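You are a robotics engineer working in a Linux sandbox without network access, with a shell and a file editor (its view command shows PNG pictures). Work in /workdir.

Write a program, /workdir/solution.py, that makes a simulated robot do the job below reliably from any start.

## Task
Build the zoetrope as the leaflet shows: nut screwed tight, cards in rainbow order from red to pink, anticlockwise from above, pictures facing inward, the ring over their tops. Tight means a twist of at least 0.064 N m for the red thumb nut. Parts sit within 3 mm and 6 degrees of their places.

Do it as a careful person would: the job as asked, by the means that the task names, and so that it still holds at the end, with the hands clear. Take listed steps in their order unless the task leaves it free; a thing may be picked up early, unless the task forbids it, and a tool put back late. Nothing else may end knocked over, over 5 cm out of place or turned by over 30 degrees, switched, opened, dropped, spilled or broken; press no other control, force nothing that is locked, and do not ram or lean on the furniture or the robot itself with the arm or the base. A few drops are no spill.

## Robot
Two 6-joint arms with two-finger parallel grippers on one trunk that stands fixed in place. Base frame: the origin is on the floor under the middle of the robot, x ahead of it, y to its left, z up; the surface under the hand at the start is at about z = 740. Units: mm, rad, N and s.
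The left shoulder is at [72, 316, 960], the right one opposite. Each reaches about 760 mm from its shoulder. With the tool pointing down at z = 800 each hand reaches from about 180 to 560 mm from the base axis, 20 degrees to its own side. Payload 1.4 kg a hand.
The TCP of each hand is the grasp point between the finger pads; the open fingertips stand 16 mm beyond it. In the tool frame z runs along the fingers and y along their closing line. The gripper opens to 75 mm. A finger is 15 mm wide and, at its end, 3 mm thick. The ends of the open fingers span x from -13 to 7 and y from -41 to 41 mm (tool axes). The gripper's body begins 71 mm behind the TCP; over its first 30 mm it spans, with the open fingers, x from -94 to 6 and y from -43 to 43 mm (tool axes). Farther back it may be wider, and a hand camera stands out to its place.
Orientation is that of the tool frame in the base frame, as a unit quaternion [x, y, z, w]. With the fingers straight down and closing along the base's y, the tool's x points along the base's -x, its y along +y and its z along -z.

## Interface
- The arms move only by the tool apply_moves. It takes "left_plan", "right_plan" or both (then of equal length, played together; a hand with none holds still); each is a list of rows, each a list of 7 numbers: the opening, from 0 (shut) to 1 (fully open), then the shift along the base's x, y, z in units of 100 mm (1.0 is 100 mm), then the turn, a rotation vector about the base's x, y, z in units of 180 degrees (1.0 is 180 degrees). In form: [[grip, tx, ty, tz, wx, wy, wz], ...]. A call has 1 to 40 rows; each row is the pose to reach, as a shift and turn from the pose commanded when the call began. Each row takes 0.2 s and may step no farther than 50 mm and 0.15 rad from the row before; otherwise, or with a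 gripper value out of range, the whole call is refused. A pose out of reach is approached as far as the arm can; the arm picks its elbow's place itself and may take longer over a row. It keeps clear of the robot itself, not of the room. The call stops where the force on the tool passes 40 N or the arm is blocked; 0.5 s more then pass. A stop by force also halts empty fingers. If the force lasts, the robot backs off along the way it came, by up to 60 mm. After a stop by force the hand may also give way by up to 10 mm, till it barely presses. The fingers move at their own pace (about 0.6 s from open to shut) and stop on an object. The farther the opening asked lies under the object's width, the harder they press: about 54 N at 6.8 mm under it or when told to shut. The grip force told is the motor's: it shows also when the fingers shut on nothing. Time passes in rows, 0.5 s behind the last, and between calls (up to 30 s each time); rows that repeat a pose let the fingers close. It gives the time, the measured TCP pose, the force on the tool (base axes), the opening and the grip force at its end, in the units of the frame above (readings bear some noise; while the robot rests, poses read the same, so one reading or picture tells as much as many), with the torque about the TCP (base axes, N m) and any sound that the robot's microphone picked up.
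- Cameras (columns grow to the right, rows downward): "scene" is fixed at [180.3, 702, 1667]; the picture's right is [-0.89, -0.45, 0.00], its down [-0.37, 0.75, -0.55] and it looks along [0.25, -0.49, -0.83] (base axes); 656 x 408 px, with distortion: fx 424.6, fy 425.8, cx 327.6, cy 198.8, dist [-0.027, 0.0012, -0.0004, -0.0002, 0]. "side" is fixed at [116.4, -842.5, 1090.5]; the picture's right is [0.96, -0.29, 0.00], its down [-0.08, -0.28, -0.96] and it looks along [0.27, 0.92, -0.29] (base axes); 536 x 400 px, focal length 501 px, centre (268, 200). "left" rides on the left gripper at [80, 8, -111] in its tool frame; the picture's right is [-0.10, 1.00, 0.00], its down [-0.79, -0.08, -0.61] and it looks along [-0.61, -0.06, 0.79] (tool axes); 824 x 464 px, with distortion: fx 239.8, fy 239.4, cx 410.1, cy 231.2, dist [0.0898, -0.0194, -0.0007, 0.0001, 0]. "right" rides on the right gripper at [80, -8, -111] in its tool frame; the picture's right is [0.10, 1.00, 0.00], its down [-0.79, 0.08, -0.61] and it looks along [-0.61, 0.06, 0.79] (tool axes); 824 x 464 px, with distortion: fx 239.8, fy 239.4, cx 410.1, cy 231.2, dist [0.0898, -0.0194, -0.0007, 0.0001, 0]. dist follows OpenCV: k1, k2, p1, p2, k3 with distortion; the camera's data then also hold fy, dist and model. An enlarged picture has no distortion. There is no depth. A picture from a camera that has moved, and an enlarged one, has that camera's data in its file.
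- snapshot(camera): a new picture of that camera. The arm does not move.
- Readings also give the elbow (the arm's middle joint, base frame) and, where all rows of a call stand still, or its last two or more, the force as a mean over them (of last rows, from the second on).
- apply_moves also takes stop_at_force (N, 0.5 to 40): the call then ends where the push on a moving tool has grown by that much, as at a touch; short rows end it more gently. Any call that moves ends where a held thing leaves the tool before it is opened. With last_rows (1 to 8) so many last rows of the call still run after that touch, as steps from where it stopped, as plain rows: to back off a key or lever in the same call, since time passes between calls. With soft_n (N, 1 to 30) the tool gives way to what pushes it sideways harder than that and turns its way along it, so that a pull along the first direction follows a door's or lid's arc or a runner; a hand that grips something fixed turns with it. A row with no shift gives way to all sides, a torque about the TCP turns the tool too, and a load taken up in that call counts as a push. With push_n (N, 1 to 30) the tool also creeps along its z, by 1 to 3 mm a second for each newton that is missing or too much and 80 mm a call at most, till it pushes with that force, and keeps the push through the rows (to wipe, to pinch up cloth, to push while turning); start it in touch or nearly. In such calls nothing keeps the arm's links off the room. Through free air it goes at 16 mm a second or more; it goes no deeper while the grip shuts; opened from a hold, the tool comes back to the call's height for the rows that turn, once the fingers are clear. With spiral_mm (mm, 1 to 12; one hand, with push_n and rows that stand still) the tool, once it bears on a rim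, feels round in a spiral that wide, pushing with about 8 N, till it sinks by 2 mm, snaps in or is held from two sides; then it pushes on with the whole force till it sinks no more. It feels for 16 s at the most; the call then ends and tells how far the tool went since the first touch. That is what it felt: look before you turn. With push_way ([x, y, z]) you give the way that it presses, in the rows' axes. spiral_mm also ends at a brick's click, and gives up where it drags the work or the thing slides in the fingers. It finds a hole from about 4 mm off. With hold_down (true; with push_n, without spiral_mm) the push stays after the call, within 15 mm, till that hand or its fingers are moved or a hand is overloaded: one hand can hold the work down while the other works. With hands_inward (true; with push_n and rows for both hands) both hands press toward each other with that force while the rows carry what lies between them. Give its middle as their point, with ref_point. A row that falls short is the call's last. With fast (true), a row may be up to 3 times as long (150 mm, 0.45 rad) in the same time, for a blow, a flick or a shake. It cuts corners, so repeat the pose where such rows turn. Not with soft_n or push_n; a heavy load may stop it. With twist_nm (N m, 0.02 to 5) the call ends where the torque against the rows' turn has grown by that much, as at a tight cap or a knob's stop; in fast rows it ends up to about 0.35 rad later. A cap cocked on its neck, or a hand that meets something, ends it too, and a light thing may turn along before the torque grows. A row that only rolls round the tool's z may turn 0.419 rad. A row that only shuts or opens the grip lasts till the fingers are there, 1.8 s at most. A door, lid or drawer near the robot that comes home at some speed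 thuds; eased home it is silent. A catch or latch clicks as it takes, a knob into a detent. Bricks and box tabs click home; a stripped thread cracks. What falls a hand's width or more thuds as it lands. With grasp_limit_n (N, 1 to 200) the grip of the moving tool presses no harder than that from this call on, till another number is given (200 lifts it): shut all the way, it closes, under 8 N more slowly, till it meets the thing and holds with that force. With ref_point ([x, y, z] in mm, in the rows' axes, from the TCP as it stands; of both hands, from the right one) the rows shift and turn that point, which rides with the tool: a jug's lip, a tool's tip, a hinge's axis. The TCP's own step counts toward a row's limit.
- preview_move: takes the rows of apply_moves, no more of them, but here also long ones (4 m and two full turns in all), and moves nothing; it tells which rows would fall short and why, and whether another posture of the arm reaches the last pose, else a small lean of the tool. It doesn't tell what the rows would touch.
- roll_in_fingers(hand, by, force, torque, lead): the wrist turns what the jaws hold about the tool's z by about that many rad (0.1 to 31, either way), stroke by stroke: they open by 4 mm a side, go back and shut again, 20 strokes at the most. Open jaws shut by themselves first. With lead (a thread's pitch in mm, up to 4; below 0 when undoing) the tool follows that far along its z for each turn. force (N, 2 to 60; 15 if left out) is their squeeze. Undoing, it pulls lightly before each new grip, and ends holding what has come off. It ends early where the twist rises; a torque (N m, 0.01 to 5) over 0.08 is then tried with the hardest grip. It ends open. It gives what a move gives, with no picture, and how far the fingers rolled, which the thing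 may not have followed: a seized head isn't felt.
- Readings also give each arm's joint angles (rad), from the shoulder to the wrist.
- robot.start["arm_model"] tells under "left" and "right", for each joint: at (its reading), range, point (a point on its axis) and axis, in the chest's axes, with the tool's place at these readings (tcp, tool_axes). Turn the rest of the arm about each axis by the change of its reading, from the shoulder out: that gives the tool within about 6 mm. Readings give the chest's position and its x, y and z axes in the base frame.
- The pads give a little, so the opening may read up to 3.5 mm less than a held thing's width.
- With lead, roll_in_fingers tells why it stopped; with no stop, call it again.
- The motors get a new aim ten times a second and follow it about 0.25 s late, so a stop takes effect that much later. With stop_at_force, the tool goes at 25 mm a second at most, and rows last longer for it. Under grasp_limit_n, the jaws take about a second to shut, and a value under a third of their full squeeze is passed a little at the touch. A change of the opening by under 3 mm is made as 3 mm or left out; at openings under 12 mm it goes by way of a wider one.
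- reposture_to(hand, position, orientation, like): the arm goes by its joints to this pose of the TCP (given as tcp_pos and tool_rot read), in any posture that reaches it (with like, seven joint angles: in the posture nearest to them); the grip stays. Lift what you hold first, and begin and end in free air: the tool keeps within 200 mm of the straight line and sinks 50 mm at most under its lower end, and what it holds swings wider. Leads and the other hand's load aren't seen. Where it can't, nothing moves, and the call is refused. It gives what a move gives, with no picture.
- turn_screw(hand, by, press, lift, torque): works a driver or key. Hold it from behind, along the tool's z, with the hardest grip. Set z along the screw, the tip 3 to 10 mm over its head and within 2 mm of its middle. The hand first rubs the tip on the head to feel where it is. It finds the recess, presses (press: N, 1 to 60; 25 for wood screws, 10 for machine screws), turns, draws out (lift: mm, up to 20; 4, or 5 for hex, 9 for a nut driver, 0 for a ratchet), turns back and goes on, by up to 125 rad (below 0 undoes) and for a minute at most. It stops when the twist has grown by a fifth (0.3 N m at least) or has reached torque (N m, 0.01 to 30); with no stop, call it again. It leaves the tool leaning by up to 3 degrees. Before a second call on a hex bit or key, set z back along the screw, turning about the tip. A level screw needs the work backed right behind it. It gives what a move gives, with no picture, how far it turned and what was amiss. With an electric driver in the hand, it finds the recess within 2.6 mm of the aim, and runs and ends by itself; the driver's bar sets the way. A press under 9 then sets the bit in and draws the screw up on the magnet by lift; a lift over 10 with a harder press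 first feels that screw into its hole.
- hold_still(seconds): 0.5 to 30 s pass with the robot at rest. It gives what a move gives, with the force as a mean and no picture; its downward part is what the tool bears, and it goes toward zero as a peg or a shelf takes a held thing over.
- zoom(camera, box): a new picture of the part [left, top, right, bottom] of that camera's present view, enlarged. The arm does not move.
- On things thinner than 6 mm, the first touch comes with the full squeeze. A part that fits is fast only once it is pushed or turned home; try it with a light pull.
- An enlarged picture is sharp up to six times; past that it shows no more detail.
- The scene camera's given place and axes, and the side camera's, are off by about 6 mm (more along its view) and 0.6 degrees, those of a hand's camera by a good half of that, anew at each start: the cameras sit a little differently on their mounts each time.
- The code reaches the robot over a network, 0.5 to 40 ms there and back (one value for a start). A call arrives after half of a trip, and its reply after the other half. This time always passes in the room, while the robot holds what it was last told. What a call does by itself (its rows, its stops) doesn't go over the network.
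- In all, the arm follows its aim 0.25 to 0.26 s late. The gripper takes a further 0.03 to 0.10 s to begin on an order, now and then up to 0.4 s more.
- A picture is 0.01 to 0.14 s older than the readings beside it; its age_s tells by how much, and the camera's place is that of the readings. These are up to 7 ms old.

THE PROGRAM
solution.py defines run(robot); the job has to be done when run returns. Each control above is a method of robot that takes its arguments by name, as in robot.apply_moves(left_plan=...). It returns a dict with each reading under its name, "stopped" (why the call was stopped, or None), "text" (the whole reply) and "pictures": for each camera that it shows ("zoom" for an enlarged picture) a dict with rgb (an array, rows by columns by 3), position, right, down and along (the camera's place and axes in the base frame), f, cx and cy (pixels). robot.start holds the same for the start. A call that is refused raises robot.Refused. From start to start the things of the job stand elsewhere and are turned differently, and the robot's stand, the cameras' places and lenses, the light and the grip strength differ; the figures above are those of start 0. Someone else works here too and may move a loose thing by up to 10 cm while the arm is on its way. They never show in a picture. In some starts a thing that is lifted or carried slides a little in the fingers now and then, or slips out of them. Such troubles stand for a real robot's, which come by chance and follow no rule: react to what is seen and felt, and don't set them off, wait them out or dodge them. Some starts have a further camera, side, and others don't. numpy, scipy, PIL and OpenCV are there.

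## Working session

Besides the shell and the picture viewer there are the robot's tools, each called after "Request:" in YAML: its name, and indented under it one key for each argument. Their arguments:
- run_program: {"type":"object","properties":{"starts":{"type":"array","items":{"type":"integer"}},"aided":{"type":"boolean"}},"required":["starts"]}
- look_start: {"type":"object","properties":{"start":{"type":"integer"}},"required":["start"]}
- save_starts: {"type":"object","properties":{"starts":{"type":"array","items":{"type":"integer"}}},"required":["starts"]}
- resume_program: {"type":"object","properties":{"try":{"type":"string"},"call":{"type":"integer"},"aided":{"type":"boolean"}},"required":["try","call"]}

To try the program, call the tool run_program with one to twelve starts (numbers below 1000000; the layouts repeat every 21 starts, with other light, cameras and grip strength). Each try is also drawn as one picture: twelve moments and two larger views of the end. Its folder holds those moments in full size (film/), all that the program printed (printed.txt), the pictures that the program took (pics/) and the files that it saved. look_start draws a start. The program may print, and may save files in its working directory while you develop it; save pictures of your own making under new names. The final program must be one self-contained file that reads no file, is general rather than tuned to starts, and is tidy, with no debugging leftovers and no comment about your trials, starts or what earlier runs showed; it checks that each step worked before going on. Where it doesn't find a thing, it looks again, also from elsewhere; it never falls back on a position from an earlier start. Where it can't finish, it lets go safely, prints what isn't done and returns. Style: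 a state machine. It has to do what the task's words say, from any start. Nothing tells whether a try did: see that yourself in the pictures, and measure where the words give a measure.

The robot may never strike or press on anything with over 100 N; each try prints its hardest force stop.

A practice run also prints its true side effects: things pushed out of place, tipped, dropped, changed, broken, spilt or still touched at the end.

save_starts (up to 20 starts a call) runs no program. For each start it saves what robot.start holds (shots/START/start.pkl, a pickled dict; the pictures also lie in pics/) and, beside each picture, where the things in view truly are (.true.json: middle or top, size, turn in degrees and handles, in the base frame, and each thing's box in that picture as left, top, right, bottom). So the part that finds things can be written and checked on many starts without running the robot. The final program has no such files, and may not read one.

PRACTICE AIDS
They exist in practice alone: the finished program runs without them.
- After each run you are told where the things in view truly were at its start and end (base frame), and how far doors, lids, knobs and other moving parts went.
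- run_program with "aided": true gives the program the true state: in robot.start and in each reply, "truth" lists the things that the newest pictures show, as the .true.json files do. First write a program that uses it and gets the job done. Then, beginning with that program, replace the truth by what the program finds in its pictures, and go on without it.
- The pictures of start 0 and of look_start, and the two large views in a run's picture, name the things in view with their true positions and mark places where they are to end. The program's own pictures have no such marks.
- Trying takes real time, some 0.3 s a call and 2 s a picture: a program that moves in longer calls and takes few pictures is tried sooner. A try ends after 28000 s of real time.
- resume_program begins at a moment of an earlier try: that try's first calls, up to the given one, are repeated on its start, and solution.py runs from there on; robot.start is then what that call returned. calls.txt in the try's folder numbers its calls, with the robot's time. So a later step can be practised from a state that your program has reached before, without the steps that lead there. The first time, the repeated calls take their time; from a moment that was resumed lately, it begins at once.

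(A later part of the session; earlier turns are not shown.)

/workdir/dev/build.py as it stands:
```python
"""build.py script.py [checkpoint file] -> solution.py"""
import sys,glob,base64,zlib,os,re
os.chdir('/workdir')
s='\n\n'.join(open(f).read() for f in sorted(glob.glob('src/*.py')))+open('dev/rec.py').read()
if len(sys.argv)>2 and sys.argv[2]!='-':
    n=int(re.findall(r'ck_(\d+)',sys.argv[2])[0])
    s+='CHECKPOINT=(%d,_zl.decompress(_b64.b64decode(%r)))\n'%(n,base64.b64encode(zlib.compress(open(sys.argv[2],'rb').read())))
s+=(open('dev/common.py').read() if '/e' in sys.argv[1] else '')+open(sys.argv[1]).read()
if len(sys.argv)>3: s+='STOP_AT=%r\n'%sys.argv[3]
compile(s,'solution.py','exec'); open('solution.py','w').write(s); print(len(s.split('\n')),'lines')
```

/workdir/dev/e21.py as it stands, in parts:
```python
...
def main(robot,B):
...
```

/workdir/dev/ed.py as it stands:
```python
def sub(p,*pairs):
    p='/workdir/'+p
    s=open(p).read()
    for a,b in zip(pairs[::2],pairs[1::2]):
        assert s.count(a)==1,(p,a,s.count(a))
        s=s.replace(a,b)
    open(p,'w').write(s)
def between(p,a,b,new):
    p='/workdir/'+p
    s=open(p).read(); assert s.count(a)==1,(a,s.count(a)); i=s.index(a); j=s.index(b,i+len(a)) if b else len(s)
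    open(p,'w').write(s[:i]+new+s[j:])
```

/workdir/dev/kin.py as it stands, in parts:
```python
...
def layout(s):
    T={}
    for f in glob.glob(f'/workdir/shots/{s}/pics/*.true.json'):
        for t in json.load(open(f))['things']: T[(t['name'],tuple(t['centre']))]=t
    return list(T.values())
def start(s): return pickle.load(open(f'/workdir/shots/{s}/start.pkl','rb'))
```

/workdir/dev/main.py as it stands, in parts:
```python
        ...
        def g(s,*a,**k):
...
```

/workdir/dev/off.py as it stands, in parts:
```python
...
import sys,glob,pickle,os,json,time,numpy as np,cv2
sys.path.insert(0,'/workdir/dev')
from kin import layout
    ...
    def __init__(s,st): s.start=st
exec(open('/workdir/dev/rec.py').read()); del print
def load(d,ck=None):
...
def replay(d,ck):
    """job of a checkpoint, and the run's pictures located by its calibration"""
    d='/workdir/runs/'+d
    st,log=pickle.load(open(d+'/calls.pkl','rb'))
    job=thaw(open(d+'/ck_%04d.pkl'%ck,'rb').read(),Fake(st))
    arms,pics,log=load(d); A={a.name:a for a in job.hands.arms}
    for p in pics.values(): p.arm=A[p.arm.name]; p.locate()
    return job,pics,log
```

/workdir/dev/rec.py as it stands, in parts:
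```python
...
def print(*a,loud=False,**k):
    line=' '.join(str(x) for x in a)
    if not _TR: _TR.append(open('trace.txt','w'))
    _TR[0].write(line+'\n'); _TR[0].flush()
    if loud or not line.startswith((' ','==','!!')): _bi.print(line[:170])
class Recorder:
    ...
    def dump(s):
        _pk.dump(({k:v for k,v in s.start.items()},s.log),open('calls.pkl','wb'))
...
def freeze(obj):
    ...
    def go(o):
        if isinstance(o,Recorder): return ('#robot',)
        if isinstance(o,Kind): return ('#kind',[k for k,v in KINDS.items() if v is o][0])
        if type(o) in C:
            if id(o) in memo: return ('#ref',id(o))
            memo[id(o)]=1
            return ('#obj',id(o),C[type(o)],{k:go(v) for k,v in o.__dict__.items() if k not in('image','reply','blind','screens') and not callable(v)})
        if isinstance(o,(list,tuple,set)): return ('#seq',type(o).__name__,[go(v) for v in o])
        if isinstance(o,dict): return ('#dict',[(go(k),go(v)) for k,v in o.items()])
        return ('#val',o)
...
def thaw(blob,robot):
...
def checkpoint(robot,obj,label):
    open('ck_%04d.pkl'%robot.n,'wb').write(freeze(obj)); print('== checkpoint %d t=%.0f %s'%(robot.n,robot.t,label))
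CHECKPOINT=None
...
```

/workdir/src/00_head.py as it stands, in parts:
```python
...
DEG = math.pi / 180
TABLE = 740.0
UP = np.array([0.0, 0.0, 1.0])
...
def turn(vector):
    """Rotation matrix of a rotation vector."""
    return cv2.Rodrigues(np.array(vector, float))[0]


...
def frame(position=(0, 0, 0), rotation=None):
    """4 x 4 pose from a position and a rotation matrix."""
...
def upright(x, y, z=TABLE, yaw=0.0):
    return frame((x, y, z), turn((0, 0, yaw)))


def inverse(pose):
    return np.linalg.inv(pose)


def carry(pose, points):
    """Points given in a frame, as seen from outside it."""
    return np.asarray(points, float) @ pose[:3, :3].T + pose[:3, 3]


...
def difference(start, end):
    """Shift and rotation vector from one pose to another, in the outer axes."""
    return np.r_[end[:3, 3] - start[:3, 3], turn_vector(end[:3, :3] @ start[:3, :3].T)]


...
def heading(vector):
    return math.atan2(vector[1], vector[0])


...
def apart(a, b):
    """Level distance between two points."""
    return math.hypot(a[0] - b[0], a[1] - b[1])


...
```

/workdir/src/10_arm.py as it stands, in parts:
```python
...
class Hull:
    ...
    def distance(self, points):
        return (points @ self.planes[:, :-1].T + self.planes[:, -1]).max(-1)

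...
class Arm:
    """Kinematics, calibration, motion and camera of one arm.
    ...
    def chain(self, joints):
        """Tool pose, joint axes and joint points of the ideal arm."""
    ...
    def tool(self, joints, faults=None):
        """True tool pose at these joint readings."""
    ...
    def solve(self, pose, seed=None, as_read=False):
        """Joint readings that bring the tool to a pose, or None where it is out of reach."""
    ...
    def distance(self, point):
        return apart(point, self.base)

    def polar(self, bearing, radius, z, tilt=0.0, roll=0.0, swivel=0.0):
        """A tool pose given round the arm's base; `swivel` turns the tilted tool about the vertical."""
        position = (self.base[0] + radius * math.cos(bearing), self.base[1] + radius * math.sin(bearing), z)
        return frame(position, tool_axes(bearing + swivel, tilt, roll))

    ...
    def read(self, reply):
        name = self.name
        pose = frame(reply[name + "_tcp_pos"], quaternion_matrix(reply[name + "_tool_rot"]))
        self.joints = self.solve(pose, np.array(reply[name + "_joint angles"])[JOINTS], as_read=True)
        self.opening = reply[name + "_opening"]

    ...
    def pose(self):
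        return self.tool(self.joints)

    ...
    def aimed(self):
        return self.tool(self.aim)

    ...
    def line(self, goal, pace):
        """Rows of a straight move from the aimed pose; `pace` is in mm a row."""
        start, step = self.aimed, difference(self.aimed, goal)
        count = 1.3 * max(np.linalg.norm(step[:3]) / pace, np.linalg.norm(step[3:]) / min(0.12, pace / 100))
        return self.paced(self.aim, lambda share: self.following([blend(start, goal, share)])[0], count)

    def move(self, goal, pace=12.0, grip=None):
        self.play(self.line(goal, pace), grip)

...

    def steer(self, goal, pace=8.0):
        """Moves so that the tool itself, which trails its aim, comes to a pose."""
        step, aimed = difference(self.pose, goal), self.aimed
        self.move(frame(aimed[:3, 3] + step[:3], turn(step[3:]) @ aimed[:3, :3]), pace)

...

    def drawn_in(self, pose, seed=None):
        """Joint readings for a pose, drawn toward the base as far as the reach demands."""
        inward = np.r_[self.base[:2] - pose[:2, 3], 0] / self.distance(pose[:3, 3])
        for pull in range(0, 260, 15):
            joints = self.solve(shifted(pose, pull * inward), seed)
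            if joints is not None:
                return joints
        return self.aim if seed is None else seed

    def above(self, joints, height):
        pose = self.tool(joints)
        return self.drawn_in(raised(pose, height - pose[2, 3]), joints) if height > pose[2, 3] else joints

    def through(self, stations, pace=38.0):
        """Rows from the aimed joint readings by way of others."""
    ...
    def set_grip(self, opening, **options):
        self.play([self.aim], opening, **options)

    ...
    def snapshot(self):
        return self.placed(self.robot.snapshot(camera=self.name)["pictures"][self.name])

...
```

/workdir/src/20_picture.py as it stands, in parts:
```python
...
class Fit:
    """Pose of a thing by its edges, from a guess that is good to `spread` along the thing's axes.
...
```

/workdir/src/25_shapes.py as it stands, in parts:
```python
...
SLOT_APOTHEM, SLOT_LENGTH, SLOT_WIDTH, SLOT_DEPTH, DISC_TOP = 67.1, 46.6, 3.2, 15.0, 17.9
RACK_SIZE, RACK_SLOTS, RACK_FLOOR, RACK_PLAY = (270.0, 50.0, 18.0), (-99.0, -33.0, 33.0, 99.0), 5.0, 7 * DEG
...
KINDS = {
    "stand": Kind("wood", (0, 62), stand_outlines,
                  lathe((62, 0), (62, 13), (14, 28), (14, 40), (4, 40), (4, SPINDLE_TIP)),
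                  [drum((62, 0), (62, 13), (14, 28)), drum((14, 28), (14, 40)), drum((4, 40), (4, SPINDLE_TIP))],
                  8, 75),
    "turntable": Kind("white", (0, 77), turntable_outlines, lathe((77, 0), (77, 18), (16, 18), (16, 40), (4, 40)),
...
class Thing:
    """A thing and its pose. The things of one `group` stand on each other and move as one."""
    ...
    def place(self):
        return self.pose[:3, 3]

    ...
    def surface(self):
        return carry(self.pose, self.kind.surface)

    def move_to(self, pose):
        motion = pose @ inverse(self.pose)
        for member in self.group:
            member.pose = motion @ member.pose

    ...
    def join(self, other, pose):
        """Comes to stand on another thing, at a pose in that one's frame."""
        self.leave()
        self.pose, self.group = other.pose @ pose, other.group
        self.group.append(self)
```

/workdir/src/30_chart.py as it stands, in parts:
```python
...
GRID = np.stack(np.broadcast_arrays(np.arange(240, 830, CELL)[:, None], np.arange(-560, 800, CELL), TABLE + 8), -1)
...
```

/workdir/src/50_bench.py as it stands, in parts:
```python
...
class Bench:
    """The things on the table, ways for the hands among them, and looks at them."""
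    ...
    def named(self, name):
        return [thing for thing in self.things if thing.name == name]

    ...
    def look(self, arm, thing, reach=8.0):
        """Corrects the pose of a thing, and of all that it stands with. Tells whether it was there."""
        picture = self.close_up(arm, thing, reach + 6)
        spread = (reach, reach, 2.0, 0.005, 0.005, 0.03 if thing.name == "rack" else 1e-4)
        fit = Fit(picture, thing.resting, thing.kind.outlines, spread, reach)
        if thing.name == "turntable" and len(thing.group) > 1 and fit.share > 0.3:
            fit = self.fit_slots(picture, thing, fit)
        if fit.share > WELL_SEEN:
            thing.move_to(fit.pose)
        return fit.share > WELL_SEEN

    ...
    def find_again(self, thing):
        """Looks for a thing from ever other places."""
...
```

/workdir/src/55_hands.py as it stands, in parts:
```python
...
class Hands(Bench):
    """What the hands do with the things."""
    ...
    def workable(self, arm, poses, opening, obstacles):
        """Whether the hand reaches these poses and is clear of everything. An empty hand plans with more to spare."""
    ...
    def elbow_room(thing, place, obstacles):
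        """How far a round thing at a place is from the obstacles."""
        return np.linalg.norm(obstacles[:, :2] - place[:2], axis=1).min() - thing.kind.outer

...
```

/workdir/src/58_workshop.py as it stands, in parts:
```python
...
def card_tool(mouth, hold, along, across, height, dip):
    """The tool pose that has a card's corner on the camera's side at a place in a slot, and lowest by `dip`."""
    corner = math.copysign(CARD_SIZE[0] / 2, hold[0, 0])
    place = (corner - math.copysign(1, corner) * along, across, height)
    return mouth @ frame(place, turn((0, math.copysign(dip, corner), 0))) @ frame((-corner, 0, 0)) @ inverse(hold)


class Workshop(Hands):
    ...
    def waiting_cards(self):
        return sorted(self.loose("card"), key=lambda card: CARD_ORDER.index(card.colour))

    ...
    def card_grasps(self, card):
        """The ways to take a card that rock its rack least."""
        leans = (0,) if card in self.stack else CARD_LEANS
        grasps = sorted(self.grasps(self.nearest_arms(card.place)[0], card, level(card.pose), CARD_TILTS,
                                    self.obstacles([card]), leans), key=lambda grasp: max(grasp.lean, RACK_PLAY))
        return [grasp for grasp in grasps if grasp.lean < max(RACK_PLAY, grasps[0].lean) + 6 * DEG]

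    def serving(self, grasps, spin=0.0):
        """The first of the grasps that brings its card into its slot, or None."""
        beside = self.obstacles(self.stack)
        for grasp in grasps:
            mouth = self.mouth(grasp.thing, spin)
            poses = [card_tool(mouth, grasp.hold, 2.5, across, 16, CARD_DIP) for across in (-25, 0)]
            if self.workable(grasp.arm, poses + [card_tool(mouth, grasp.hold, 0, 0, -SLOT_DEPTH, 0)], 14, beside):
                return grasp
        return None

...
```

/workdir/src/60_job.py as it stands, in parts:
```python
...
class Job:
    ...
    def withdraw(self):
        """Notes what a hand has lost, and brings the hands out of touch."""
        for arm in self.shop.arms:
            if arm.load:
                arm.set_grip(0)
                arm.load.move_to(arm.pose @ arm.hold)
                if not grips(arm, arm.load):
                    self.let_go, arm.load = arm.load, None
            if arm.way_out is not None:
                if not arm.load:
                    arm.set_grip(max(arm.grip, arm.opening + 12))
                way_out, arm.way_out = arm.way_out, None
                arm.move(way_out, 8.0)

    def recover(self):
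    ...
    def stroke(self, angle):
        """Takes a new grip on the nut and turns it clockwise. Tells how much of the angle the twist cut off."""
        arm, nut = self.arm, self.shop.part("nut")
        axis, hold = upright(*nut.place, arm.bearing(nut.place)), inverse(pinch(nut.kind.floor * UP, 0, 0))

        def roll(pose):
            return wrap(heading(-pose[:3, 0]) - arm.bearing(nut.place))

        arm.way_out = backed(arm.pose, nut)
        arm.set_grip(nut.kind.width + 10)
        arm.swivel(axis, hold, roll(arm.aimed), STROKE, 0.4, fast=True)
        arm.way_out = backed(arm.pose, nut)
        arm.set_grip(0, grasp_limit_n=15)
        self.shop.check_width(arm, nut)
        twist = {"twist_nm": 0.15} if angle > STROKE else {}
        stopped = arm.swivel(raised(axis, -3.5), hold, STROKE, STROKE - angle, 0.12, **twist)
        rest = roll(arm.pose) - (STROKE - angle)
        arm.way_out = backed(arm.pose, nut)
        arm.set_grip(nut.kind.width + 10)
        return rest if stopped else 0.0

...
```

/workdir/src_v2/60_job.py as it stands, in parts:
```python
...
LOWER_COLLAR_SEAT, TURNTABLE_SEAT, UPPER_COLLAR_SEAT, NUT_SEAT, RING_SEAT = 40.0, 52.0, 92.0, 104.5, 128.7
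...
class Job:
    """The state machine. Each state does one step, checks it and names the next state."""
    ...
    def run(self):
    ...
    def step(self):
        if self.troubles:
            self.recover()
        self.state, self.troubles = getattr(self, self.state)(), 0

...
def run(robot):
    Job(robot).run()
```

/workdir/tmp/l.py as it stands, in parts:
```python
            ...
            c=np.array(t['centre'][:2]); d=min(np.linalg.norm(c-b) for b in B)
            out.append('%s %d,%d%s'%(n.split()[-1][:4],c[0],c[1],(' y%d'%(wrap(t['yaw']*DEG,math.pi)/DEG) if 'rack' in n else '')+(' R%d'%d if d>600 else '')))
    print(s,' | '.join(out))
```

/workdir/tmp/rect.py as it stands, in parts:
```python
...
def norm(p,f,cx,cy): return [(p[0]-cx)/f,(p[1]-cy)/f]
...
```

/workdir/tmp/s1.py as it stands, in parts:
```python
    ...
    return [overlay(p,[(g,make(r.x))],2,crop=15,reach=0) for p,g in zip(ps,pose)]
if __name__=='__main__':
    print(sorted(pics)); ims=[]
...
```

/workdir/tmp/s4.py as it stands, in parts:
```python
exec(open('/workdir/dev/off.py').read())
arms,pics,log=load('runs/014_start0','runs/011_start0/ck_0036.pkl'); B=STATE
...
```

```bash
cd /workdir && cat > dev/fake.py <<'EOF'
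"""kinematic dry run of the planning: python3 dev/fake.py 0,1,r5,... [-v]"""
import sys; sys.path.insert(0,'/workdir/dev')
from off import *
ROOMS=pickle.load(open('/workdir/tmp/rooms.pkl','rb'))
FAR={2:None,11:(680,380,25),17:(650,462,10),12:(640,420,-20),15:(660,500,20)}
NAMES={'stan':'stand','coll':'collar','turn':'turntable','ring':'ring','nut':'nut','rack':'rack'}
def known(s):
    out=[]
    for t in layout(s):
        if 'card' in t['name'] and 'rack' not in t['name']: continue
        n=NAMES.get(t['name'].split()[-1][:4])
        if n: out.append((n,t['centre'][0],t['centre'][1],t['yaw']*DEG if n=='rack' else 0))
    if sum(o[0]=='rack' for o in out)<2:
        f=glob.glob('/workdir/runs/0*_start%d/ck_00[34]*.pkl'%s)
        if f:
            blob=pickle.loads(open(sorted(f)[-1],'rb').read())
            j=thaw(open(sorted(f)[-1],'rb').read(),None); B=getattr(j,'hands',None) or j.shop
            r=max(B.named('rack'),key=lambda r:r.place[0]); out.append(('rack',*r.place[:2],heading(r.pose[:3,0])))
        else: out.append(('rack',*FAR[s][:2],(90+FAR[s][2])*DEG))
    return out
def mk(o): return Thing(o[0],upright(o[1],o[2],TABLE,o[3]))
def make(key):
    if not key.startswith('r'):
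        s=int(key); things=[mk(o) for o in known(s)]; room=ROOMS.get(s)
    else:
        rng=np.random.default_rng(int(key[1:])); room=None
        while True:
            s=rng.integers(20); base=known(s)
            things=[mk((n,x+rng.normal(0,8),y+rng.normal(0,15),a+rng.normal(0,0.06))) for n,x,y,a in base if n=='rack']
            edge=min(o[1]-(KINDS[o[0]].outer if o[0]!='rack' else 30) for o in base)
            ok=True
            for n in('stand','turntable','ring','collar','collar','nut'):
                for k in range(200):
                    o=[o for o in known(rng.integers(20)) if o[0]==n]; o=o[rng.integers(len(o))]
                    t=mk((n,o[1]+rng.normal(0,25),o[2]+rng.normal(0,25),0))
                    pts=np.vstack([u.surface for u in things])
                    if Hands.elbow_room(t,t.place,pts)>(30 if t.kind.outer<20 else 20) and t.place[0]-t.kind.outer>edge and min(apart(t.place,(60,300)),apart(t.place,(60,-300)))<712: things.append(t); break
                else: ok=False
            if ok: break
    if room is None:
        edge=min(t.surface[:,0].min() for t in things)-25
        room=np.clip(np.minimum(np.minimum(GRID[...,0]-edge,edge+480-GRID[...,0]),GRID[...,1]+520),0,None)
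    racks=sorted([t for t in things if t.name=='rack'],key=lambda r:r.place[0])
    for rack,cols in zip(racks,(('red','pink','yellow','blue'),('teal','orange','purple','green'))):
        if rack.pose[1,0]<0: rack.pose=rack.pose@upright(0,0,0,math.pi)
        for along,c in zip(RACK_SLOTS,cols):
            t=Thing('card',np.eye(4)); t.join(rack,frame((along,0,RACK_FLOOR))); t.colour,t.label=c,c+' card'; things.append(t)
    return things,room
class Sim:
    Refused=RuntimeError
    def __init__(s): s.start=pickle.load(open('/workdir/shots/0/start.pkl','rb')); s.t=0; s.calls=0
LOG=[]
def play(a,path,grip=None,**o):
    a.grip=a.grip if grip is None else grip
    poses=[a.chain(j)[0] for j in [a.aim]+list(path)]
    for p,q in zip(poses,poses[1:]):
        d=difference(p,q); k=3 if o.get('fast') else 1
        assert np.linalg.norm(d[:3])<50*k and np.linalg.norm(d[3:])<0.15*k,('row too long',d)
    a.robot.t+=0.2*len(path)+1; a.robot.calls+=1
    a.aim=path[-1].copy(); a.joints=a.aim.copy()
    if a.grip==0:
        near=[t for t in SHOP.things if t.kind.width and np.linalg.norm(t.surface-a.pose[:3,3],axis=1).min()<20]
        t=a.load or (min(near,key=lambda t:np.linalg.norm(t.surface-carry(a.pose,8*UP),axis=1).min()-5*(t.name=='nut')) if near else None)
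        a.opening=t.kind.width-0.5 if t else 0
    else: a.opening=a.grip
    return 'twist_nm' in o
Arm.play=play
Arm.snapshot=lambda a:None
Bench.glance=lambda s,a,p:None
Bench.look=lambda s,a,t,reach=8:(t.move_to(t.resting),True)[1]
Bench.standing_card=lambda s,a,c,x,y:c.pose
def lal(s,a): a.load.move_to(a.pose@a.hold)
Bench.look_at_load=lal
Bench.find_in=lambda s,p,t:True
Job.height_on_spindle=lambda s,t,g: NUT_SEAT if t.name=='nut' else g
Job.thread_holds=lambda s,f:True
Job.ring_miss=lambda s:np.zeros(3)
_st=Job.stroke
Job.stroke=lambda s,a:(_st(s,a),4.0)[1]
Job.card_corners=lambda s,c,f=Job.card_corners:f(s,c)
_pick,_put,_drag,_spin=Hands.pick,Hands.put,Hands.drag,Job.spin_by
def tilt(h): return math.acos(min(1,-h[2,2]))/DEG
def pick(s,g):
    LOG.append('%s%s%s%s'%(g.arm.name[0].upper(),(g.thing.colour or g.thing.name)[:3],'t%.0f'%tilt(g.hold) if tilt(g.hold)>1 else '','/%.0f'%(g.lean/DEG) if g.lean else '')); _pick(s,g)
def put(s,a,p): LOG[-1]+='>%d,%d'%(p[0],p[1]); _put(s,a,p)
def drag(s,a,t,h,sh): LOG.append('DRAG %s %.0f t%.0f'%(t.name,np.linalg.norm(sh),tilt(h))); _drag(s,a,t,h,sh)
def spin(s,g,a): LOG.append('SPIN %.0f'%(a/DEG)); _spin(s,g,a)
Hands.pick,Hands.put,Hands.drag,Job.spin_by=pick,put,drag,spin
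def dry(key):
    global SHOP
    things,room=make(key); r=Sim(); job=Job(r); SHOP=job.shop; LOG.clear()
    if '-v' in sys.argv: print(' | '.join('%s %d,%d'%(t.name[:4],*t.place[:2])+(' y%d'%(heading(t.pose[:3,0])/DEG) if t.name=='rack' else '') for t in things if not t.colour))
    def survey(s,aside): s.things,s.room=things,room
    Bench.survey=survey
    out=[]; globals()['print']=lambda *a:out.append(' '.join(map(str,a)))
    t=time.time()
    try: job.run()
    finally: del globals()['print']
    print(key,'OK' if len(out)==1 else 'TROUBLE' if out[-1].startswith('The z') else 'FAILED','%.0fs cpu, %d calls %.0fs:'%(time.time()-t,r.calls,r.t),' '.join(LOG) if len(out)>1 or '-q' not in sys.argv else '')
    for l in list(dict.fromkeys(out[:-1]))[:4]: print('     ',l)
    return job
if __name__=='__main__':
    for k in sys.argv[1].split(','): dry(k)
EOF
python3 dev/fake.py 0,11 -v
```

```text
stan 438,203 | coll 349,91 | coll 573,270 | turn 531,-40 | ring 381,-277 | nut 542,161 | rack 355,446 y106 | rack 530,450 y98
insert_card: the left hand has no clear way
insert_card: the left hand has no clear way
The zoetrope is built.Traceback (most recent call last):
  File "/workdir/dev/fake.py", line 103, in <module>
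    for k in sys.argv[1].split(','): dry(k)
                                     ~~~^^^
  File "/workdir/dev/fake.py", line 99, in dry
    print(key,'OK' if len(out)==1 else 'TROUBLE' if out[-1].startswith('The z') else 'FAILED','%.0fs cpu, %d calls %.0fs:'%(time.time()-t,r.calls,r.t),' '.join(LOG) if len(out)>1 or '-q' not in sys.argv else '')
                                                    ~~~^^^^
IndexError: list index out of range
```

```bash
cd /workdir && python3 - <<'EOF'
import sys; sys.path.insert(0,'/workdir/dev')
from ed import *
sub('dev/fake.py',"out=[]; globals()['print']=lambda","import off; out=[]; off.print=lambda","del globals()['print']","del off.print")
EOF
cat > tmp/k3.py <<'EOF'
import sys; sys.path.insert(0,'/workdir/dev')
from fake import *
import off
tr=Bench.travel
def travel(s,arm,goal,grip=None):
    try: tr(s,arm,goal,grip)
    except Trouble:
        tb=sys.exc_info()[2].tb_next.tb_frame.f_locals
        print(LOG[-1],'from',arm.aimed[:3,3],'to',goal[:3,3],[round(w[0],1) for w in tb['ways']],tb['ends'],tb['heights'])
        for j in arm.through(tb['ways'][0][1],30):
            p=arm.tool(j); print('   ',p[:3,3],round(tb['room'](p),1))
        sys.exit()
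Bench.travel=travel
dry(sys.argv[1])
EOF
python3 tmp/k3.py 0
```

```text
Lred from [382.56 349.87 850.99] to [438.22  23.22 909.17] [np.float64(-8.4), np.float64(-11.6), np.float64(-11.7), np.float64(-11.4), np.float64(-10.7), np.float64(-10.7), np.float64(-10.7), np.float64(-10.7)] [(array([382.56, 349.87, 850.99]), np.float64(9.991372960729564)), (array([438.22,  23.22, 909.17]), np.float64(14.427316284065228))] [np.float64(946.0000179185469), np.float64(948.2735217891887)]
    [384.25 350.38 862.41] 23.4
    [385.78 350.83 877.87] 38.9
    [386.48 351.04 897.55] 58.6
    [385.83 350.84 917.56] 78.6
    [384.31 350.39 933.76] 94.8
    [382.57 349.87 946.  ] 100.0
    [391.3  339.38 947.81] 100.0
    [400.18 327.4  949.56] 100.0
    [409.49 313.1  951.27] 100.0
    [419.16 295.77 952.92] 100.0
    [428.75 274.95 954.39] 93.6
    [437.51 250.68 955.53] 75.4
    [444.59 223.51 956.2 ] 55.6
    [449.27 194.52 956.34] 36.6
    [451.2  165.13 955.94] 20.7
    [450.51 136.78 955.09] 12.0
    [447.67 110.63 953.92] 19.9
    [443.36  87.34 952.58] 28.2
    [438.17  66.92 951.17] 36.5
    [432.42  48.82 949.74] 23.3
    [426.11  32.07 948.26] 11.1
    [429.96  29.28 936.96] 15.8
    [435.    25.6  920.69] 22.0
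    [438.22  23.22 909.17] 16.4
```

```bash
cd /workdir && python3 - <<'EOF'
import sys; sys.path.insert(0,'/workdir/dev')
from ed import *
between('src/10_arm.py','    def drawn_in(self, pose, seed=None):','    def above(','''    def within_reach(self, pose, seed=None):
        """Joint readings for a pose, tilted outward and then drawn toward the base as far as the reach demands."""
        inward = np.r_[self.base[:2] - pose[:2, 3], 0] / self.distance(pose[:3, 3])
        for tilt, pull in [(tilt, 0) for tilt in range(0, 21, 3)] + [(21, pull) for pull in range(0, 260, 15)]:
            rotation = turn(np.cross(UP, inward) * tilt * DEG) @ pose[:3, :3]
            joints = self.solve(frame(pose[:3, 3] + pull * inward, rotation), seed)
            if joints is not None:
                return joints
        return self.aim if seed is None else seed

''')
EOF
sed -i 's/drawn_in/within_reach/g' src/*.py; python3 -c "
import numpy as np,cv2
inward=np.array([-1.,0,0]); R=cv2.Rodrigues(np.cross([0,0,1],inward)*0.3)[0]; print(R@[0,0,-1])"
(python3 dev/fake.py 0,1,2,3,4,5,6,7,8,9 > tmp/fa.txt 2>&1 &  python3 dev/fake.py 10,11,12,13,14,15,16,17,18,19 > tmp/fb.txt 2>&1; wait); cat tmp/fa.txt tmp/fb.txt
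```

```text
[ 0.29552021  0.         -0.95533649]
0 OK 10s cpu, 225 calls 555s: Lcol>285,40 Lsta>372,88 Lcol Rturt20 Lcolt10 Lnut Lblu Ltea Lgre/6 Lyel Lpur/6 Lpin Lred Lora Rrin
1 OK 18s cpu, 240 calls 580s: Lnut>330,-65 Lstat20>372,52 Lcol Rturt20 Rcolt38>585,-35 Rcolt30 Lnut Lblu Lteat24 Lgre Lyel Lpur Lpin Lred SPIN 30 Lora/6 Rrin
2 TROUBLE 10s cpu, 237 calls 573s: Lstat20>372,34 Lcol Lnut>390,160 Rturt20 Lcol Lnut Lblu Ltea/6 Lgre/6 Lyel Lpurt12/6 Lpin Lred SPIN -30 Lorat12/6 Rrin
      insert_card: the left arm cannot reach along its way
      recover: the left arm cannot reach along its way
3 OK 26s cpu, 233 calls 579s: Lstat20>378,28 DRAG collar 30 t50 Lcolt44>600,55 Lcolt30 Rturt20 Lcolt30 Lnut Lblu Ltea Lgre Lyelt12 Lpur Lpin Lredt12 SPIN 45 Lorat12 Rrin
4 OK 17s cpu, 246 calls 599s: Lstat10>420,64 Rcolt20 Rnutt10>420,-80 Rturt38>615,-125 Rturt30 Lcolt20 Lnut Lblu Ltea/11 Lgre/11 Lyelt12 Lpurt24/6 Lpin Lredt12 SPIN 45 Lorat12/11 Rrin
5 OK 19s cpu, 224 calls 552s: Lsta>372,88 Rcol Rturt20 Lcolt44>600,55 Lcolt30 Lnut Lblu Ltea Lgret12/6 Lyel Lpur/6 Lpin Lred Lora Rrin
6 TROUBLE 13s cpu, 247 calls 594s: Lnut>465,175 Lstat20>408,70 Lcol Rturt20 Rcolt38>645,-275 Rcolt30 Lnut Lblu Ltea/6 Lgre/6 Lyel Lpur/6 Lpin Lredt12 SPIN 45 Lorat12/6 Rrin
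      insert_card: the left arm cannot reach along its way
      recover: the left arm cannot reach along its way
7 OK 23s cpu, 256 calls 635s: Lstat10>414,70 Lcol Lnutt20>525,115 Lturt38>630,175 Lturt30 Rcolt38>615,-95 Rcolt30 Lnut Lblut12 Ltea/11 Lgre/11 Lyel SPIN 150 Lpur/11 Lpin Lred Lora/11 Rrin
8 OK 21s cpu, 232 calls 569s: Lstat10>372,58 Rcol Rturt20 Lcolt44>600,55 Lcolt30 Lnut Lblu Lteat24/6 Lgre Lyel Lpur Lpin Lred SPIN 30 Lorat12/6 Rrin
9 OK 12s cpu, 243 calls 588s: Lcol>360,145 Lstat10>372,40 Lcol Rturt20 Rcolt20 Rnut>345,-140 Lnut Lblu Lteat24/6 Lgre Lyel Lpur Lpin Lred SPIN 45 Lorat12/6 Rrin
10 OK 26s cpu, 228 calls 556s: Lstat10>372,88 Rcolt30 Rturt20 Rcolt44>585,-35 Rcolt30 Lnut Lblu Ltea/6 Lgre/6 Lyel Lpurt12/6 Lpin Lred Lora/6 Rrin
11 FAILED 28s cpu, 198 calls 471s: Lsta>468,154 Lcolt20 DRAG turntable 30 t55 Lturt52>570,25 Lturt30 Lcolt20 DRAG nut 75 t60 Rnutt38>480,-5 Lnut Lblu Lteat24/36 Lteat24/36 Lteat24/36 Lteat24/36 Lteat24/36 Lteat24/36 Lteat24/36 Lteat24/36
      take_card: the teal card is not between the fingers
12 FAILED 15s cpu, 192 calls 442s: Lstat30>372,46 Lcol Rturt20 Rcolt38>585,-35 Rcolt30 Lnut Lblu Lteat24/6 Lgret24/31 Lgret24/31 Lgret24/31 Lgret24/31 Lgret24/31 Lgret24/31 Lgret24/31 Lgret24/31
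      take_card: the green card is not between the fingers
13 OK 11s cpu, 234 calls 577s: Lcol>495,70 Lstat30>402,34 Lcolt10 Rturt20 Lcolt10 Lnut Lblu Ltea Lgret24/6 Lyel Lpurt12/6 SPIN 45 Lpint12 Lred Lora Rrin
14 OK 17s cpu, 241 calls 578s: Lstat10>372,4 Lcolt30 Lnut>420,115 Rturt30 Lcolt38>600,70 Lcolt30 Lnut Lblu Lteat12/6 Lgre Lyel Lpur Lpint12 SPIN 45 Lredt12 Lora/6 Rrin
15 FAILED 8s cpu, 180 calls 416s: Lcol>480,40 Lsta>372,88 Lcol Rturt30 Lcolt30 Lnut Lblu/6 Ltea/31 Ltea/31 Ltea/31 Ltea/31 Ltea/31 Ltea/31 Ltea/31 Ltea/31
      take_card: the teal card is not between the fingers
16 TROUBLE 13s cpu, 247 calls 600s: Lcol>495,55 Lstat10>372,22 Lcolt10 Rnutt20>480,70 Rturt20 Lcolt20 Lnut Lblu Ltea Lgret12/6 Lyel Lpur/6 SPIN 45 Lpint12 Lred Lora Rrin
      insert_card: the left arm cannot reach along its way
      recover: the left arm cannot reach along its way
17 FAILED 9s cpu, 176 calls 402s: Lstat10>420,124 Rcolt30 Rturt30 Lcolt38>630,160 Lcolt30 Lnut Lblu Ltea/26 Ltea/26 Ltea/26 Ltea/26 Ltea/26 Ltea/26 Ltea/26 Ltea/26
      take_card: the teal card is not between the fingers
18 OK 25s cpu, 250 calls 639s: Lstat38>414,64 Lcol Rnutt10>420,-80 Lturt52>570,-5 Rturt30 Lcolt10 Lnut Lblut12 Ltea/6 Lgret24/6 Lyel SPIN 150 Lpur/6 Lpin Lred Lora/6 Rrin
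19 OK 15s cpu, 240 calls 585s: Lcol>300,-20 Lstat10>384,34 Rcol Rturt20 Rcol Rnut>345,-140 Lnut Lblu Ltea Lgre Lyelt12 Lpur Lpin Lredt12 SPIN 45 Lorat12 Rrin
```

```bash
cd /workdir && python3 - <<'EOF'
import sys; sys.path.insert(0,'/workdir/dev')
from ed import *
sub('dev/fake.py',"        t=a.load or (","        t=a.load or TARGET[0] or (","LOG=[]\n","LOG=[]; TARGET=[None]\n","else '')); _pick(s,g)","else '')); TARGET[0]=g.thing; _pick(s,g); TARGET[0]=None")
EOF
cat > tmp/k3.py <<'EOF'
import sys,traceback; sys.path.insert(0,'/workdir/dev')
from fake import *
import off
f=Arm.following
def following(s,poses,seed=None):
    poses=list(poses)
    try: return f(s,poses,seed)
    except Trouble:
        print(LOG[-1],s.aim,s.limits.T,poses[0][:3,3],s.distance(poses[0][:3,3]))
        print([ (x.name,x.line[:70]) for x in traceback.extract_stack() if x.name in('insert_card','enter_slot','aim_card')]); sys.exit()
Arm.following=following
dry(sys.argv[1])
EOF
python3 tmp/k3.py 2;python3 tmp/k3.py 6; python3 tmp/k3.py 16
```

```text
Lred [0.75 0.95 0.84 1.34 1.57 0.79] [[-2.55 -1.51  0.35 -1.51  0.06 -2.03]
 [ 2.99  2.03  3.02  1.51  3.08  2.03]] [374.   -33.08 910.9 ] 457.68406554198873
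[('insert_card', 'return self.leave_load()')]
Lyel [ 0.54  1.    0.76  1.38  1.57 -0.76] [[-2.55 -1.51  0.35 -1.51  0.06 -2.03]
 [ 2.99  2.03  3.02  1.51  3.08  2.03]] [472.38  88.95 903.62] 463.2021661767553
[('insert_card', 'return self.leave_load()')]
Lpur/6 [0.78 1.   0.75 1.38 1.57 0.73] [[-2.55 -1.51  0.35 -1.51  0.06 -2.03]
 [ 2.99  2.03  3.02  1.51  3.08  2.03]] [367.85 -44.98 903.62] 462.2950311966613
[('insert_card', 'return self.leave_load()')]
```

```bash
cd /workdir && python3 - <<'EOF'
import sys,re; sys.path.insert(0,'/workdir/dev')
from ed import *
sub('src/10_arm.py','''    def steer(self, goal, pace=8.0):''','''    def back_out(self, pace=8.0):
        """Leaves the work by the way that was noted for it."""
        self.move(self.tool(self.within_reach(self.way_out, self.aim)), pace)

    def steer(self, goal, pace=8.0):''')
sub('src/60_job.py','''                way_out, arm.way_out = arm.way_out, None
                arm.move(way_out, 8.0)
''','''                arm.back_out()
                arm.way_out = None
''')
for f in('src/55_hands.py','src/60_job.py'):
    s=open(f).read(); s=re.sub(r'arm\.move\((?:self\.)?arm\.way_out(?:, )?([0-9.]*)\)',r'arm.back_out(\1)',s); open(f,'w').write(s)
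sub('src/58_workshop.py','''            if self.workable(grasp.arm, poses + [card_tool(mouth, grasp.hold, 0, 0, -SLOT_DEPTH, 0)], 14, beside):''',
'''            home = card_tool(mouth, grasp.hold, 0, 0, -SLOT_DEPTH, 0)
            if self.workable(grasp.arm, poses + [home, home @ frame(-20 * UP)], 14, beside):''')
EOF
grep -n "back_out" src/*.py | wc -l
(python3 dev/fake.py 2,6,11,12,15,16,17,r0,r1,r2,r3,r4,r5,r6,r7,r8,r9 > tmp/fa.txt 2>&1 &  python3 dev/fake.py r10,r11,r12,r13,r14,r15,r16,r17,r18,r19,r20,r21,r22,r23,r24,r25,r26 -q > tmp/fb.txt 2>&1; wait); cat tmp/fa.txt tmp/fb.txt
```

```text
9
2 OK 10s cpu, 236 calls 575s: Lstat20>372,34 Lcol Lnut>390,160 Rturt20 Lcol Lnut Lblu Ltea/6 Lgre/6 Lyel Lpurt12/6 Lpin Lredt12 SPIN -30 Lorat12/6 Rrin
6 OK 13s cpu, 246 calls 600s: Lnut>465,175 Lstat20>408,70 Lcol Rturt20 Rcolt38>645,-275 Rcolt30 Lnut Lblu Ltea/6 Lgre/6 Lyelt12 Lpur/6 Lpin Lredt12 SPIN 45 Lorat12/6 Rrin
11 OK 149s cpu, 269 calls 675s: Lsta>468,154 Lcolt20 DRAG turntable 30 t55 Lturt52>570,25 Lturt30 Lcolt20 DRAG nut 75 t60 Rnutt38>480,-5 Lnut Lblu Lteat24/36 Lgret12/21 Lyelt12 Lpur/26 Lpin Lredt12 SPIN 45 Lorat24/31 Rrin>495,-155 Lrint30
12 OK 15s cpu, 237 calls 593s: Lstat30>372,46 Lcol Rturt20 Rcolt38>585,-35 Rcolt30 Lnut Lblu Lteat24/6 Lgret24/31 Lyel Lpurt24/21 SPIN 105 Lpin Lred Lorat24/11 Rrin
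15 OK 11s cpu, 239 calls 608s: Lcol>480,40 Lsta>372,88 Lcol Rturt30 Lcolt30 Lnut Lblu/6 Ltea/31 Lgre/31 Lyel Lpur/31 SPIN -30 Lpin Lred Lora/31 Rrin
16 OK 12s cpu, 244 calls 602s: Lcol>495,55 Lstat10>372,22 Lcolt10 Rnutt20>480,70 Rturt20 Lcolt20 Lnut Lblu Ltea Lgret12/6 Lyel Lpurt12 SPIN 45 Lpint12 Lred Lora Rrin
17 OK 12s cpu, 235 calls 589s: Lstat10>420,124 Rcolt30 Rturt30 Lcolt38>630,160 Lcolt30 Lnut Lblu Ltea/26 Lgre/26 Lyel Lpur/26 Lpin Lred SPIN 30 Lorat12/26 Rrint20
r0 OK 9s cpu, 226 calls 565s: Lstat38>426,112 Lcol Rturt30 Lcol Lnut Lblu Ltea/26 Lgre/26 Lyel Lpur/26 Lpint12 SPIN 45 Lredt12 Lora/26 Rrint20
r1 OK 14s cpu, 255 calls 629s: Lcol>405,160 Rturt10>495,-80 Lstat10>402,58 Lcol Rturt20 Rcolt30 Rnut>375,-110 Lnut Lblu Lteat24/6 Lgre Lyelt12 Lpur Lpin Lredt12 SPIN 45 Lorat12/6 Rrin
r2 OK 10s cpu, 235 calls 580s: Lcol>420,145 Lstat20>378,46 Lcol Rturt20 Rcol Lnut Lblu Ltea Lgret24/6 Lyel Lpurt12/6 SPIN 45 Lpin Lredt12 Lora Rrin
r3 OK 11s cpu, 234 calls 595s: Lstat20>378,16 Lcol Rturt20 Lcol Rnut>345,-140 Lnut Lblu Ltea Lgret12/6 Lyel Lpurt12 SPIN 45 Lpint12 Lred Lora Rrin
r4 OK 13s cpu, 242 calls 590s: Lnut>405,205 Lstat38>420,82 Lcol Rturt38>615,-110 Rturt30 Rcolt20 Lnut Lblu Lteat12/6 Lgre Lyel Lpur Lpint12 SPIN 45 Lredt12 Lora/6 Rrin
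r5 OK 16s cpu, 242 calls 591s: Lnut>390,-95 Lstat20>414,52 Rcolt20 Rturt20 Rcolt38>600,-65 Rcolt30 Lnut Lblu Ltea Lgret24/11 Lyel Lpurt12/6 SPIN 45 Lpint12 Lred Lora Rrin
r6 OK 26s cpu, 263 calls 651s: Lnut>480,205 Rcol>375,-50 Lstat20>408,58 Rcolt20 Rturt30 DRAG collar 60 t55 Lcolt38>615,100 Lcolt30 Lnut Lblu Lteat24/6 Lgre/6 Lyelt12 Lpur/6 Lpin Lredt12 SPIN 45 Lorat12/6 Rrin
r7 OK 15s cpu, 244 calls 606s: Lnut>390,205 Lstat38>426,94 Lcolt10 Rturt30 Rcolt38>570,-5 Rcolt30 Lnut Lblut12 Ltea Lgret24/6 Lyel SPIN 150 Lpur/6 Lpin Lred Lora/6 Rrin
r8 OK 10s cpu, 221 calls 552s: Lstat20>378,82 Rcol Rturt20 Lcolt38>630,145 Lcolt30 Lnut Lblu Ltea/6 Lgre Lyel Lpur Lpin Lred Lora Rrin
r9 OK 20s cpu, 238 calls 601s: Lstat10>390,70 Rcol Rturt30 DRAG collar 30 t50 Lcolt44>600,70 Lcolt30 Lnut Lblu Lteat24/6 Lgre/6 Lyel Lpur Lpin Lred SPIN 30 Lorat12/6 Rrin
r10 OK 15s cpu, 249 calls 623s: 
r11 OK 10s cpu, 228 calls 566s: 
r12 OK 15s cpu, 251 calls 639s: 
r13 OK 38s cpu, 257 calls 662s: 
r14 OK 13s cpu, 240 calls 608s: 
r15 OK 14s cpu, 246 calls 622s: 
r16 OK 21s cpu, 251 calls 624s: 
r17 OK 17s cpu, 248 calls 604s: 
r18 OK 28s cpu, 256 calls 656s: 
r19 FAILED 21s cpu, 121 calls 287s: Lsta>462,136 Lcolt30 Lnutt20>480,10 Lturt52>615,475 Lturt30 Lcolt30 Lnut Lblu
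      take_card: the teal card is out of reach
r20 OK 10s cpu, 239 calls 599s: 
r21 FAILED 45s cpu, 62 calls 151s: Lcol>525,100 Lstat38>420,58 Lcolt10 Rturt20
      mount_collar: the collar is out of reach
r22 OK 13s cpu, 237 calls 616s: 
r23 OK 18s cpu, 228 calls 594s: 
r24 OK 10s cpu, 238 calls 598s: 
r25 OK 22s cpu, 249 calls 604s: 
r26 OK 16s cpu, 239 calls 605s: 
```

```bash
cd /workdir && python3 - <<'EOF'
import sys,re; sys.path.insert(0,'/workdir/dev')
from ed import *
sub('dev/rec.py',"        if isinstance(o,dict): return","        if isinstance(o,collections.Counter): return ('#val',o)\n        if isinstance(o,dict): return")
sub('dev/off.py',"A={a.name:a for a in job.hands.arms}","job.hands=getattr(job,'shop',None) or job.hands; A={a.name:a for a in job.hands.arms}")
EOF
cat > dev/main.py <<'EOF'

# ---- development driver
import time as _time, sys as _sys
STOP_AT=None; EXPERIMENT=None
def _instrument(robot):
    fi=Fit.__init__
    def fit(s,picture,guess,outlines,spread,reach,*a,**k):
        fi(s,picture,guess,outlines,spread,reach,*a,**k)
        who=_sys._getframe(1).f_code.co_name
        if who=='fit_card': return
        if who in('fit_slots',): return print('   [%d] fit slots share %.2f at'%(robot.n,s.share),s.pose[:3,3],'yaw %.1f'%(heading(s.pose[:3,0])/DEG))
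        print('   [%d] fit %s %s step'%(robot.n,who,getattr(outlines,'__qualname__','').split('_')[0]),s.step[:3],s.step[3:]/DEG,'share %.2f'%s.share,'at',s.pose[:3,3])
    Fit.__init__=fit
    fc=fit_card
    def card(picture,c,guess,*a):
        pose,share=fc(picture,c,guess,*a); d=difference(np.eye(4),inverse(guess@frame(a[2]))@pose@frame(a[2]))
        print('   [%d] fit %s %s step'%(robot.n,_sys._getframe(1).f_code.co_name,c.colour),d[:3],d[3:]/DEG,'share %.2f'%share)
        return pose,share
    globals()['fit_card']=card
    def d(x):
        if isinstance(x,Thing): return x.label
        if isinstance(x,Arm): return x.name
        if isinstance(x,Grasp): return '%s %s tilt%.0f lean%.0f'%(x.arm.name,x.thing.label,math.acos(min(1,-x.hold[2,2]))/DEG,x.lean/DEG)
        if isinstance(x,np.ndarray) and x.shape==(4,4): return 'tilt%.0f'%(math.acos(min(1,-x[2,2]))/DEG) if x[2,2]<0 else 'pose'
        return str(np.round(x,2)) if x is not None and np.size(x)<7 else str(x) if x is None else ''
    def trace(cls,name,head=True):
        f=getattr(cls,name)
        def g(s,*a,**k):
            if head: print(' [%d t=%.0f] %s('%(robot.n,robot.t,name)+', '.join(d(x) for x in a)+')')
            r=f(s,*a,**k)
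            arm=getattr(s,'arm',None)
            if isinstance(r,(bool,np.bool_,float)) or name in('ring_miss','card_corners','hover'):
                print('  [%d] %s ->'%(robot.n,name),d(r if not isinstance(r,np.ndarray) else r.ravel()),'lag',difference(arm.aimed,arm.pose)[:3] if arm else '')
            return r
        setattr(cls,name,g)
    for n in('pick','put','drag','find_again','bring'): trace(Workshop,n)
    for n in('hover','aim_card','spin_by'): trace(Job,n)
    for n in('let_down','take_in','nut_height','stroke','enter_slot','ring_miss','thread_holds','card_corners'): trace(Job,n,False)
    def state(name):
        f=getattr(Job,name)
        def g(s):
            t=_time.process_time()
            try: r=f(s)
            except Trouble:
                print('!! TROUBLE at call',robot.n); raise
            s.state=r; checkpoint(robot,s,'next: %s (cpu %.0f)'%(r,_time.process_time()-t))
            if name=='survey':
                for x in s.shop.things: print('   ',x.label,x.place)
            return 'done' if r==STOP_AT else r
        setattr(Job,name,g)
    for n in 'survey recover find_part check_part place_stand mount_collar mount_turntable start_nut reach_nut tighten_nut take_card insert_card spin_turntable fit_ring lift_ring'.split(): state(n)
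def run(robot):
    robot=Recorder(robot,CHECKPOINT[0] if CHECKPOINT else 0)
    _instrument(robot)
    job=thaw(CHECKPOINT[1],robot) if CHECKPOINT else Job(robot)
    try:
        job.run()
        if EXPERIMENT: EXPERIMENT(job,robot)
    except Exception:
        import traceback
        tb=traceback.format_exc(); print(' '+tb); _bi.print('CRASH', ' | '.join(l.strip() for l in tb.split('\n')[-5:] if l.strip(' ~^'))[:300])
    finally: robot.dump()
EOF
python3 - <<'EOF'
import sys,re; sys.path.insert(0,'/workdir/dev')
from ed import *
sub('dev/build.py',"s+=(open('dev/common.py').read() if '/e' in sys.argv[1] else '')+open(sys.argv[1]).read()","s+=(open('dev/main.py').read() if '/y' in sys.argv[1] else '')+open(sys.argv[1]).read()")
EOF
cat > dev/y1.py <<'EOF'
STOP_AT='place_stand'
def EXPERIMENT(job,robot):
    shop=job.shop
    rack=max(shop.named('rack'),key=lambda r:r.place[0]); home=rack.pose.copy()
    co=Hands.close_on
    def close_on(s,g,*a):
        r=co(s,g,*a); robot.snapshot(camera='scene'); g.arm.snapshot(); print('  closed: lag',difference(g.arm.aimed,g.arm.pose)); return r
    Hands.close_on=close_on
    for card in [c for c in shop.waiting_cards() if c in rack.group]:
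        try:
            gs=shop.card_grasps(card); g=min(gs,key=lambda g:-abs(g.hold[2,2]))
            shop.pick(g); g.arm.snapshot()
            print('  lifted: lag',difference(g.arm.aimed,g.arm.pose),'hold',difference(g.hold,g.arm.hold))
            shop.travel(g.arm,g.arm.polar(-40*DEG,350,960)); g.arm.load=None; shop.things.remove(card); g.arm.set_grip(30)
            shop.find_again(rack); dd=difference(home,rack.pose); print('rack moved',dd[:3],dd[5]/DEG)
        except Trouble as t:
            print('trouble',t); job.withdraw()
EOF
python3 dev/build.py dev/y1.py
```

```text
2543 lines
```

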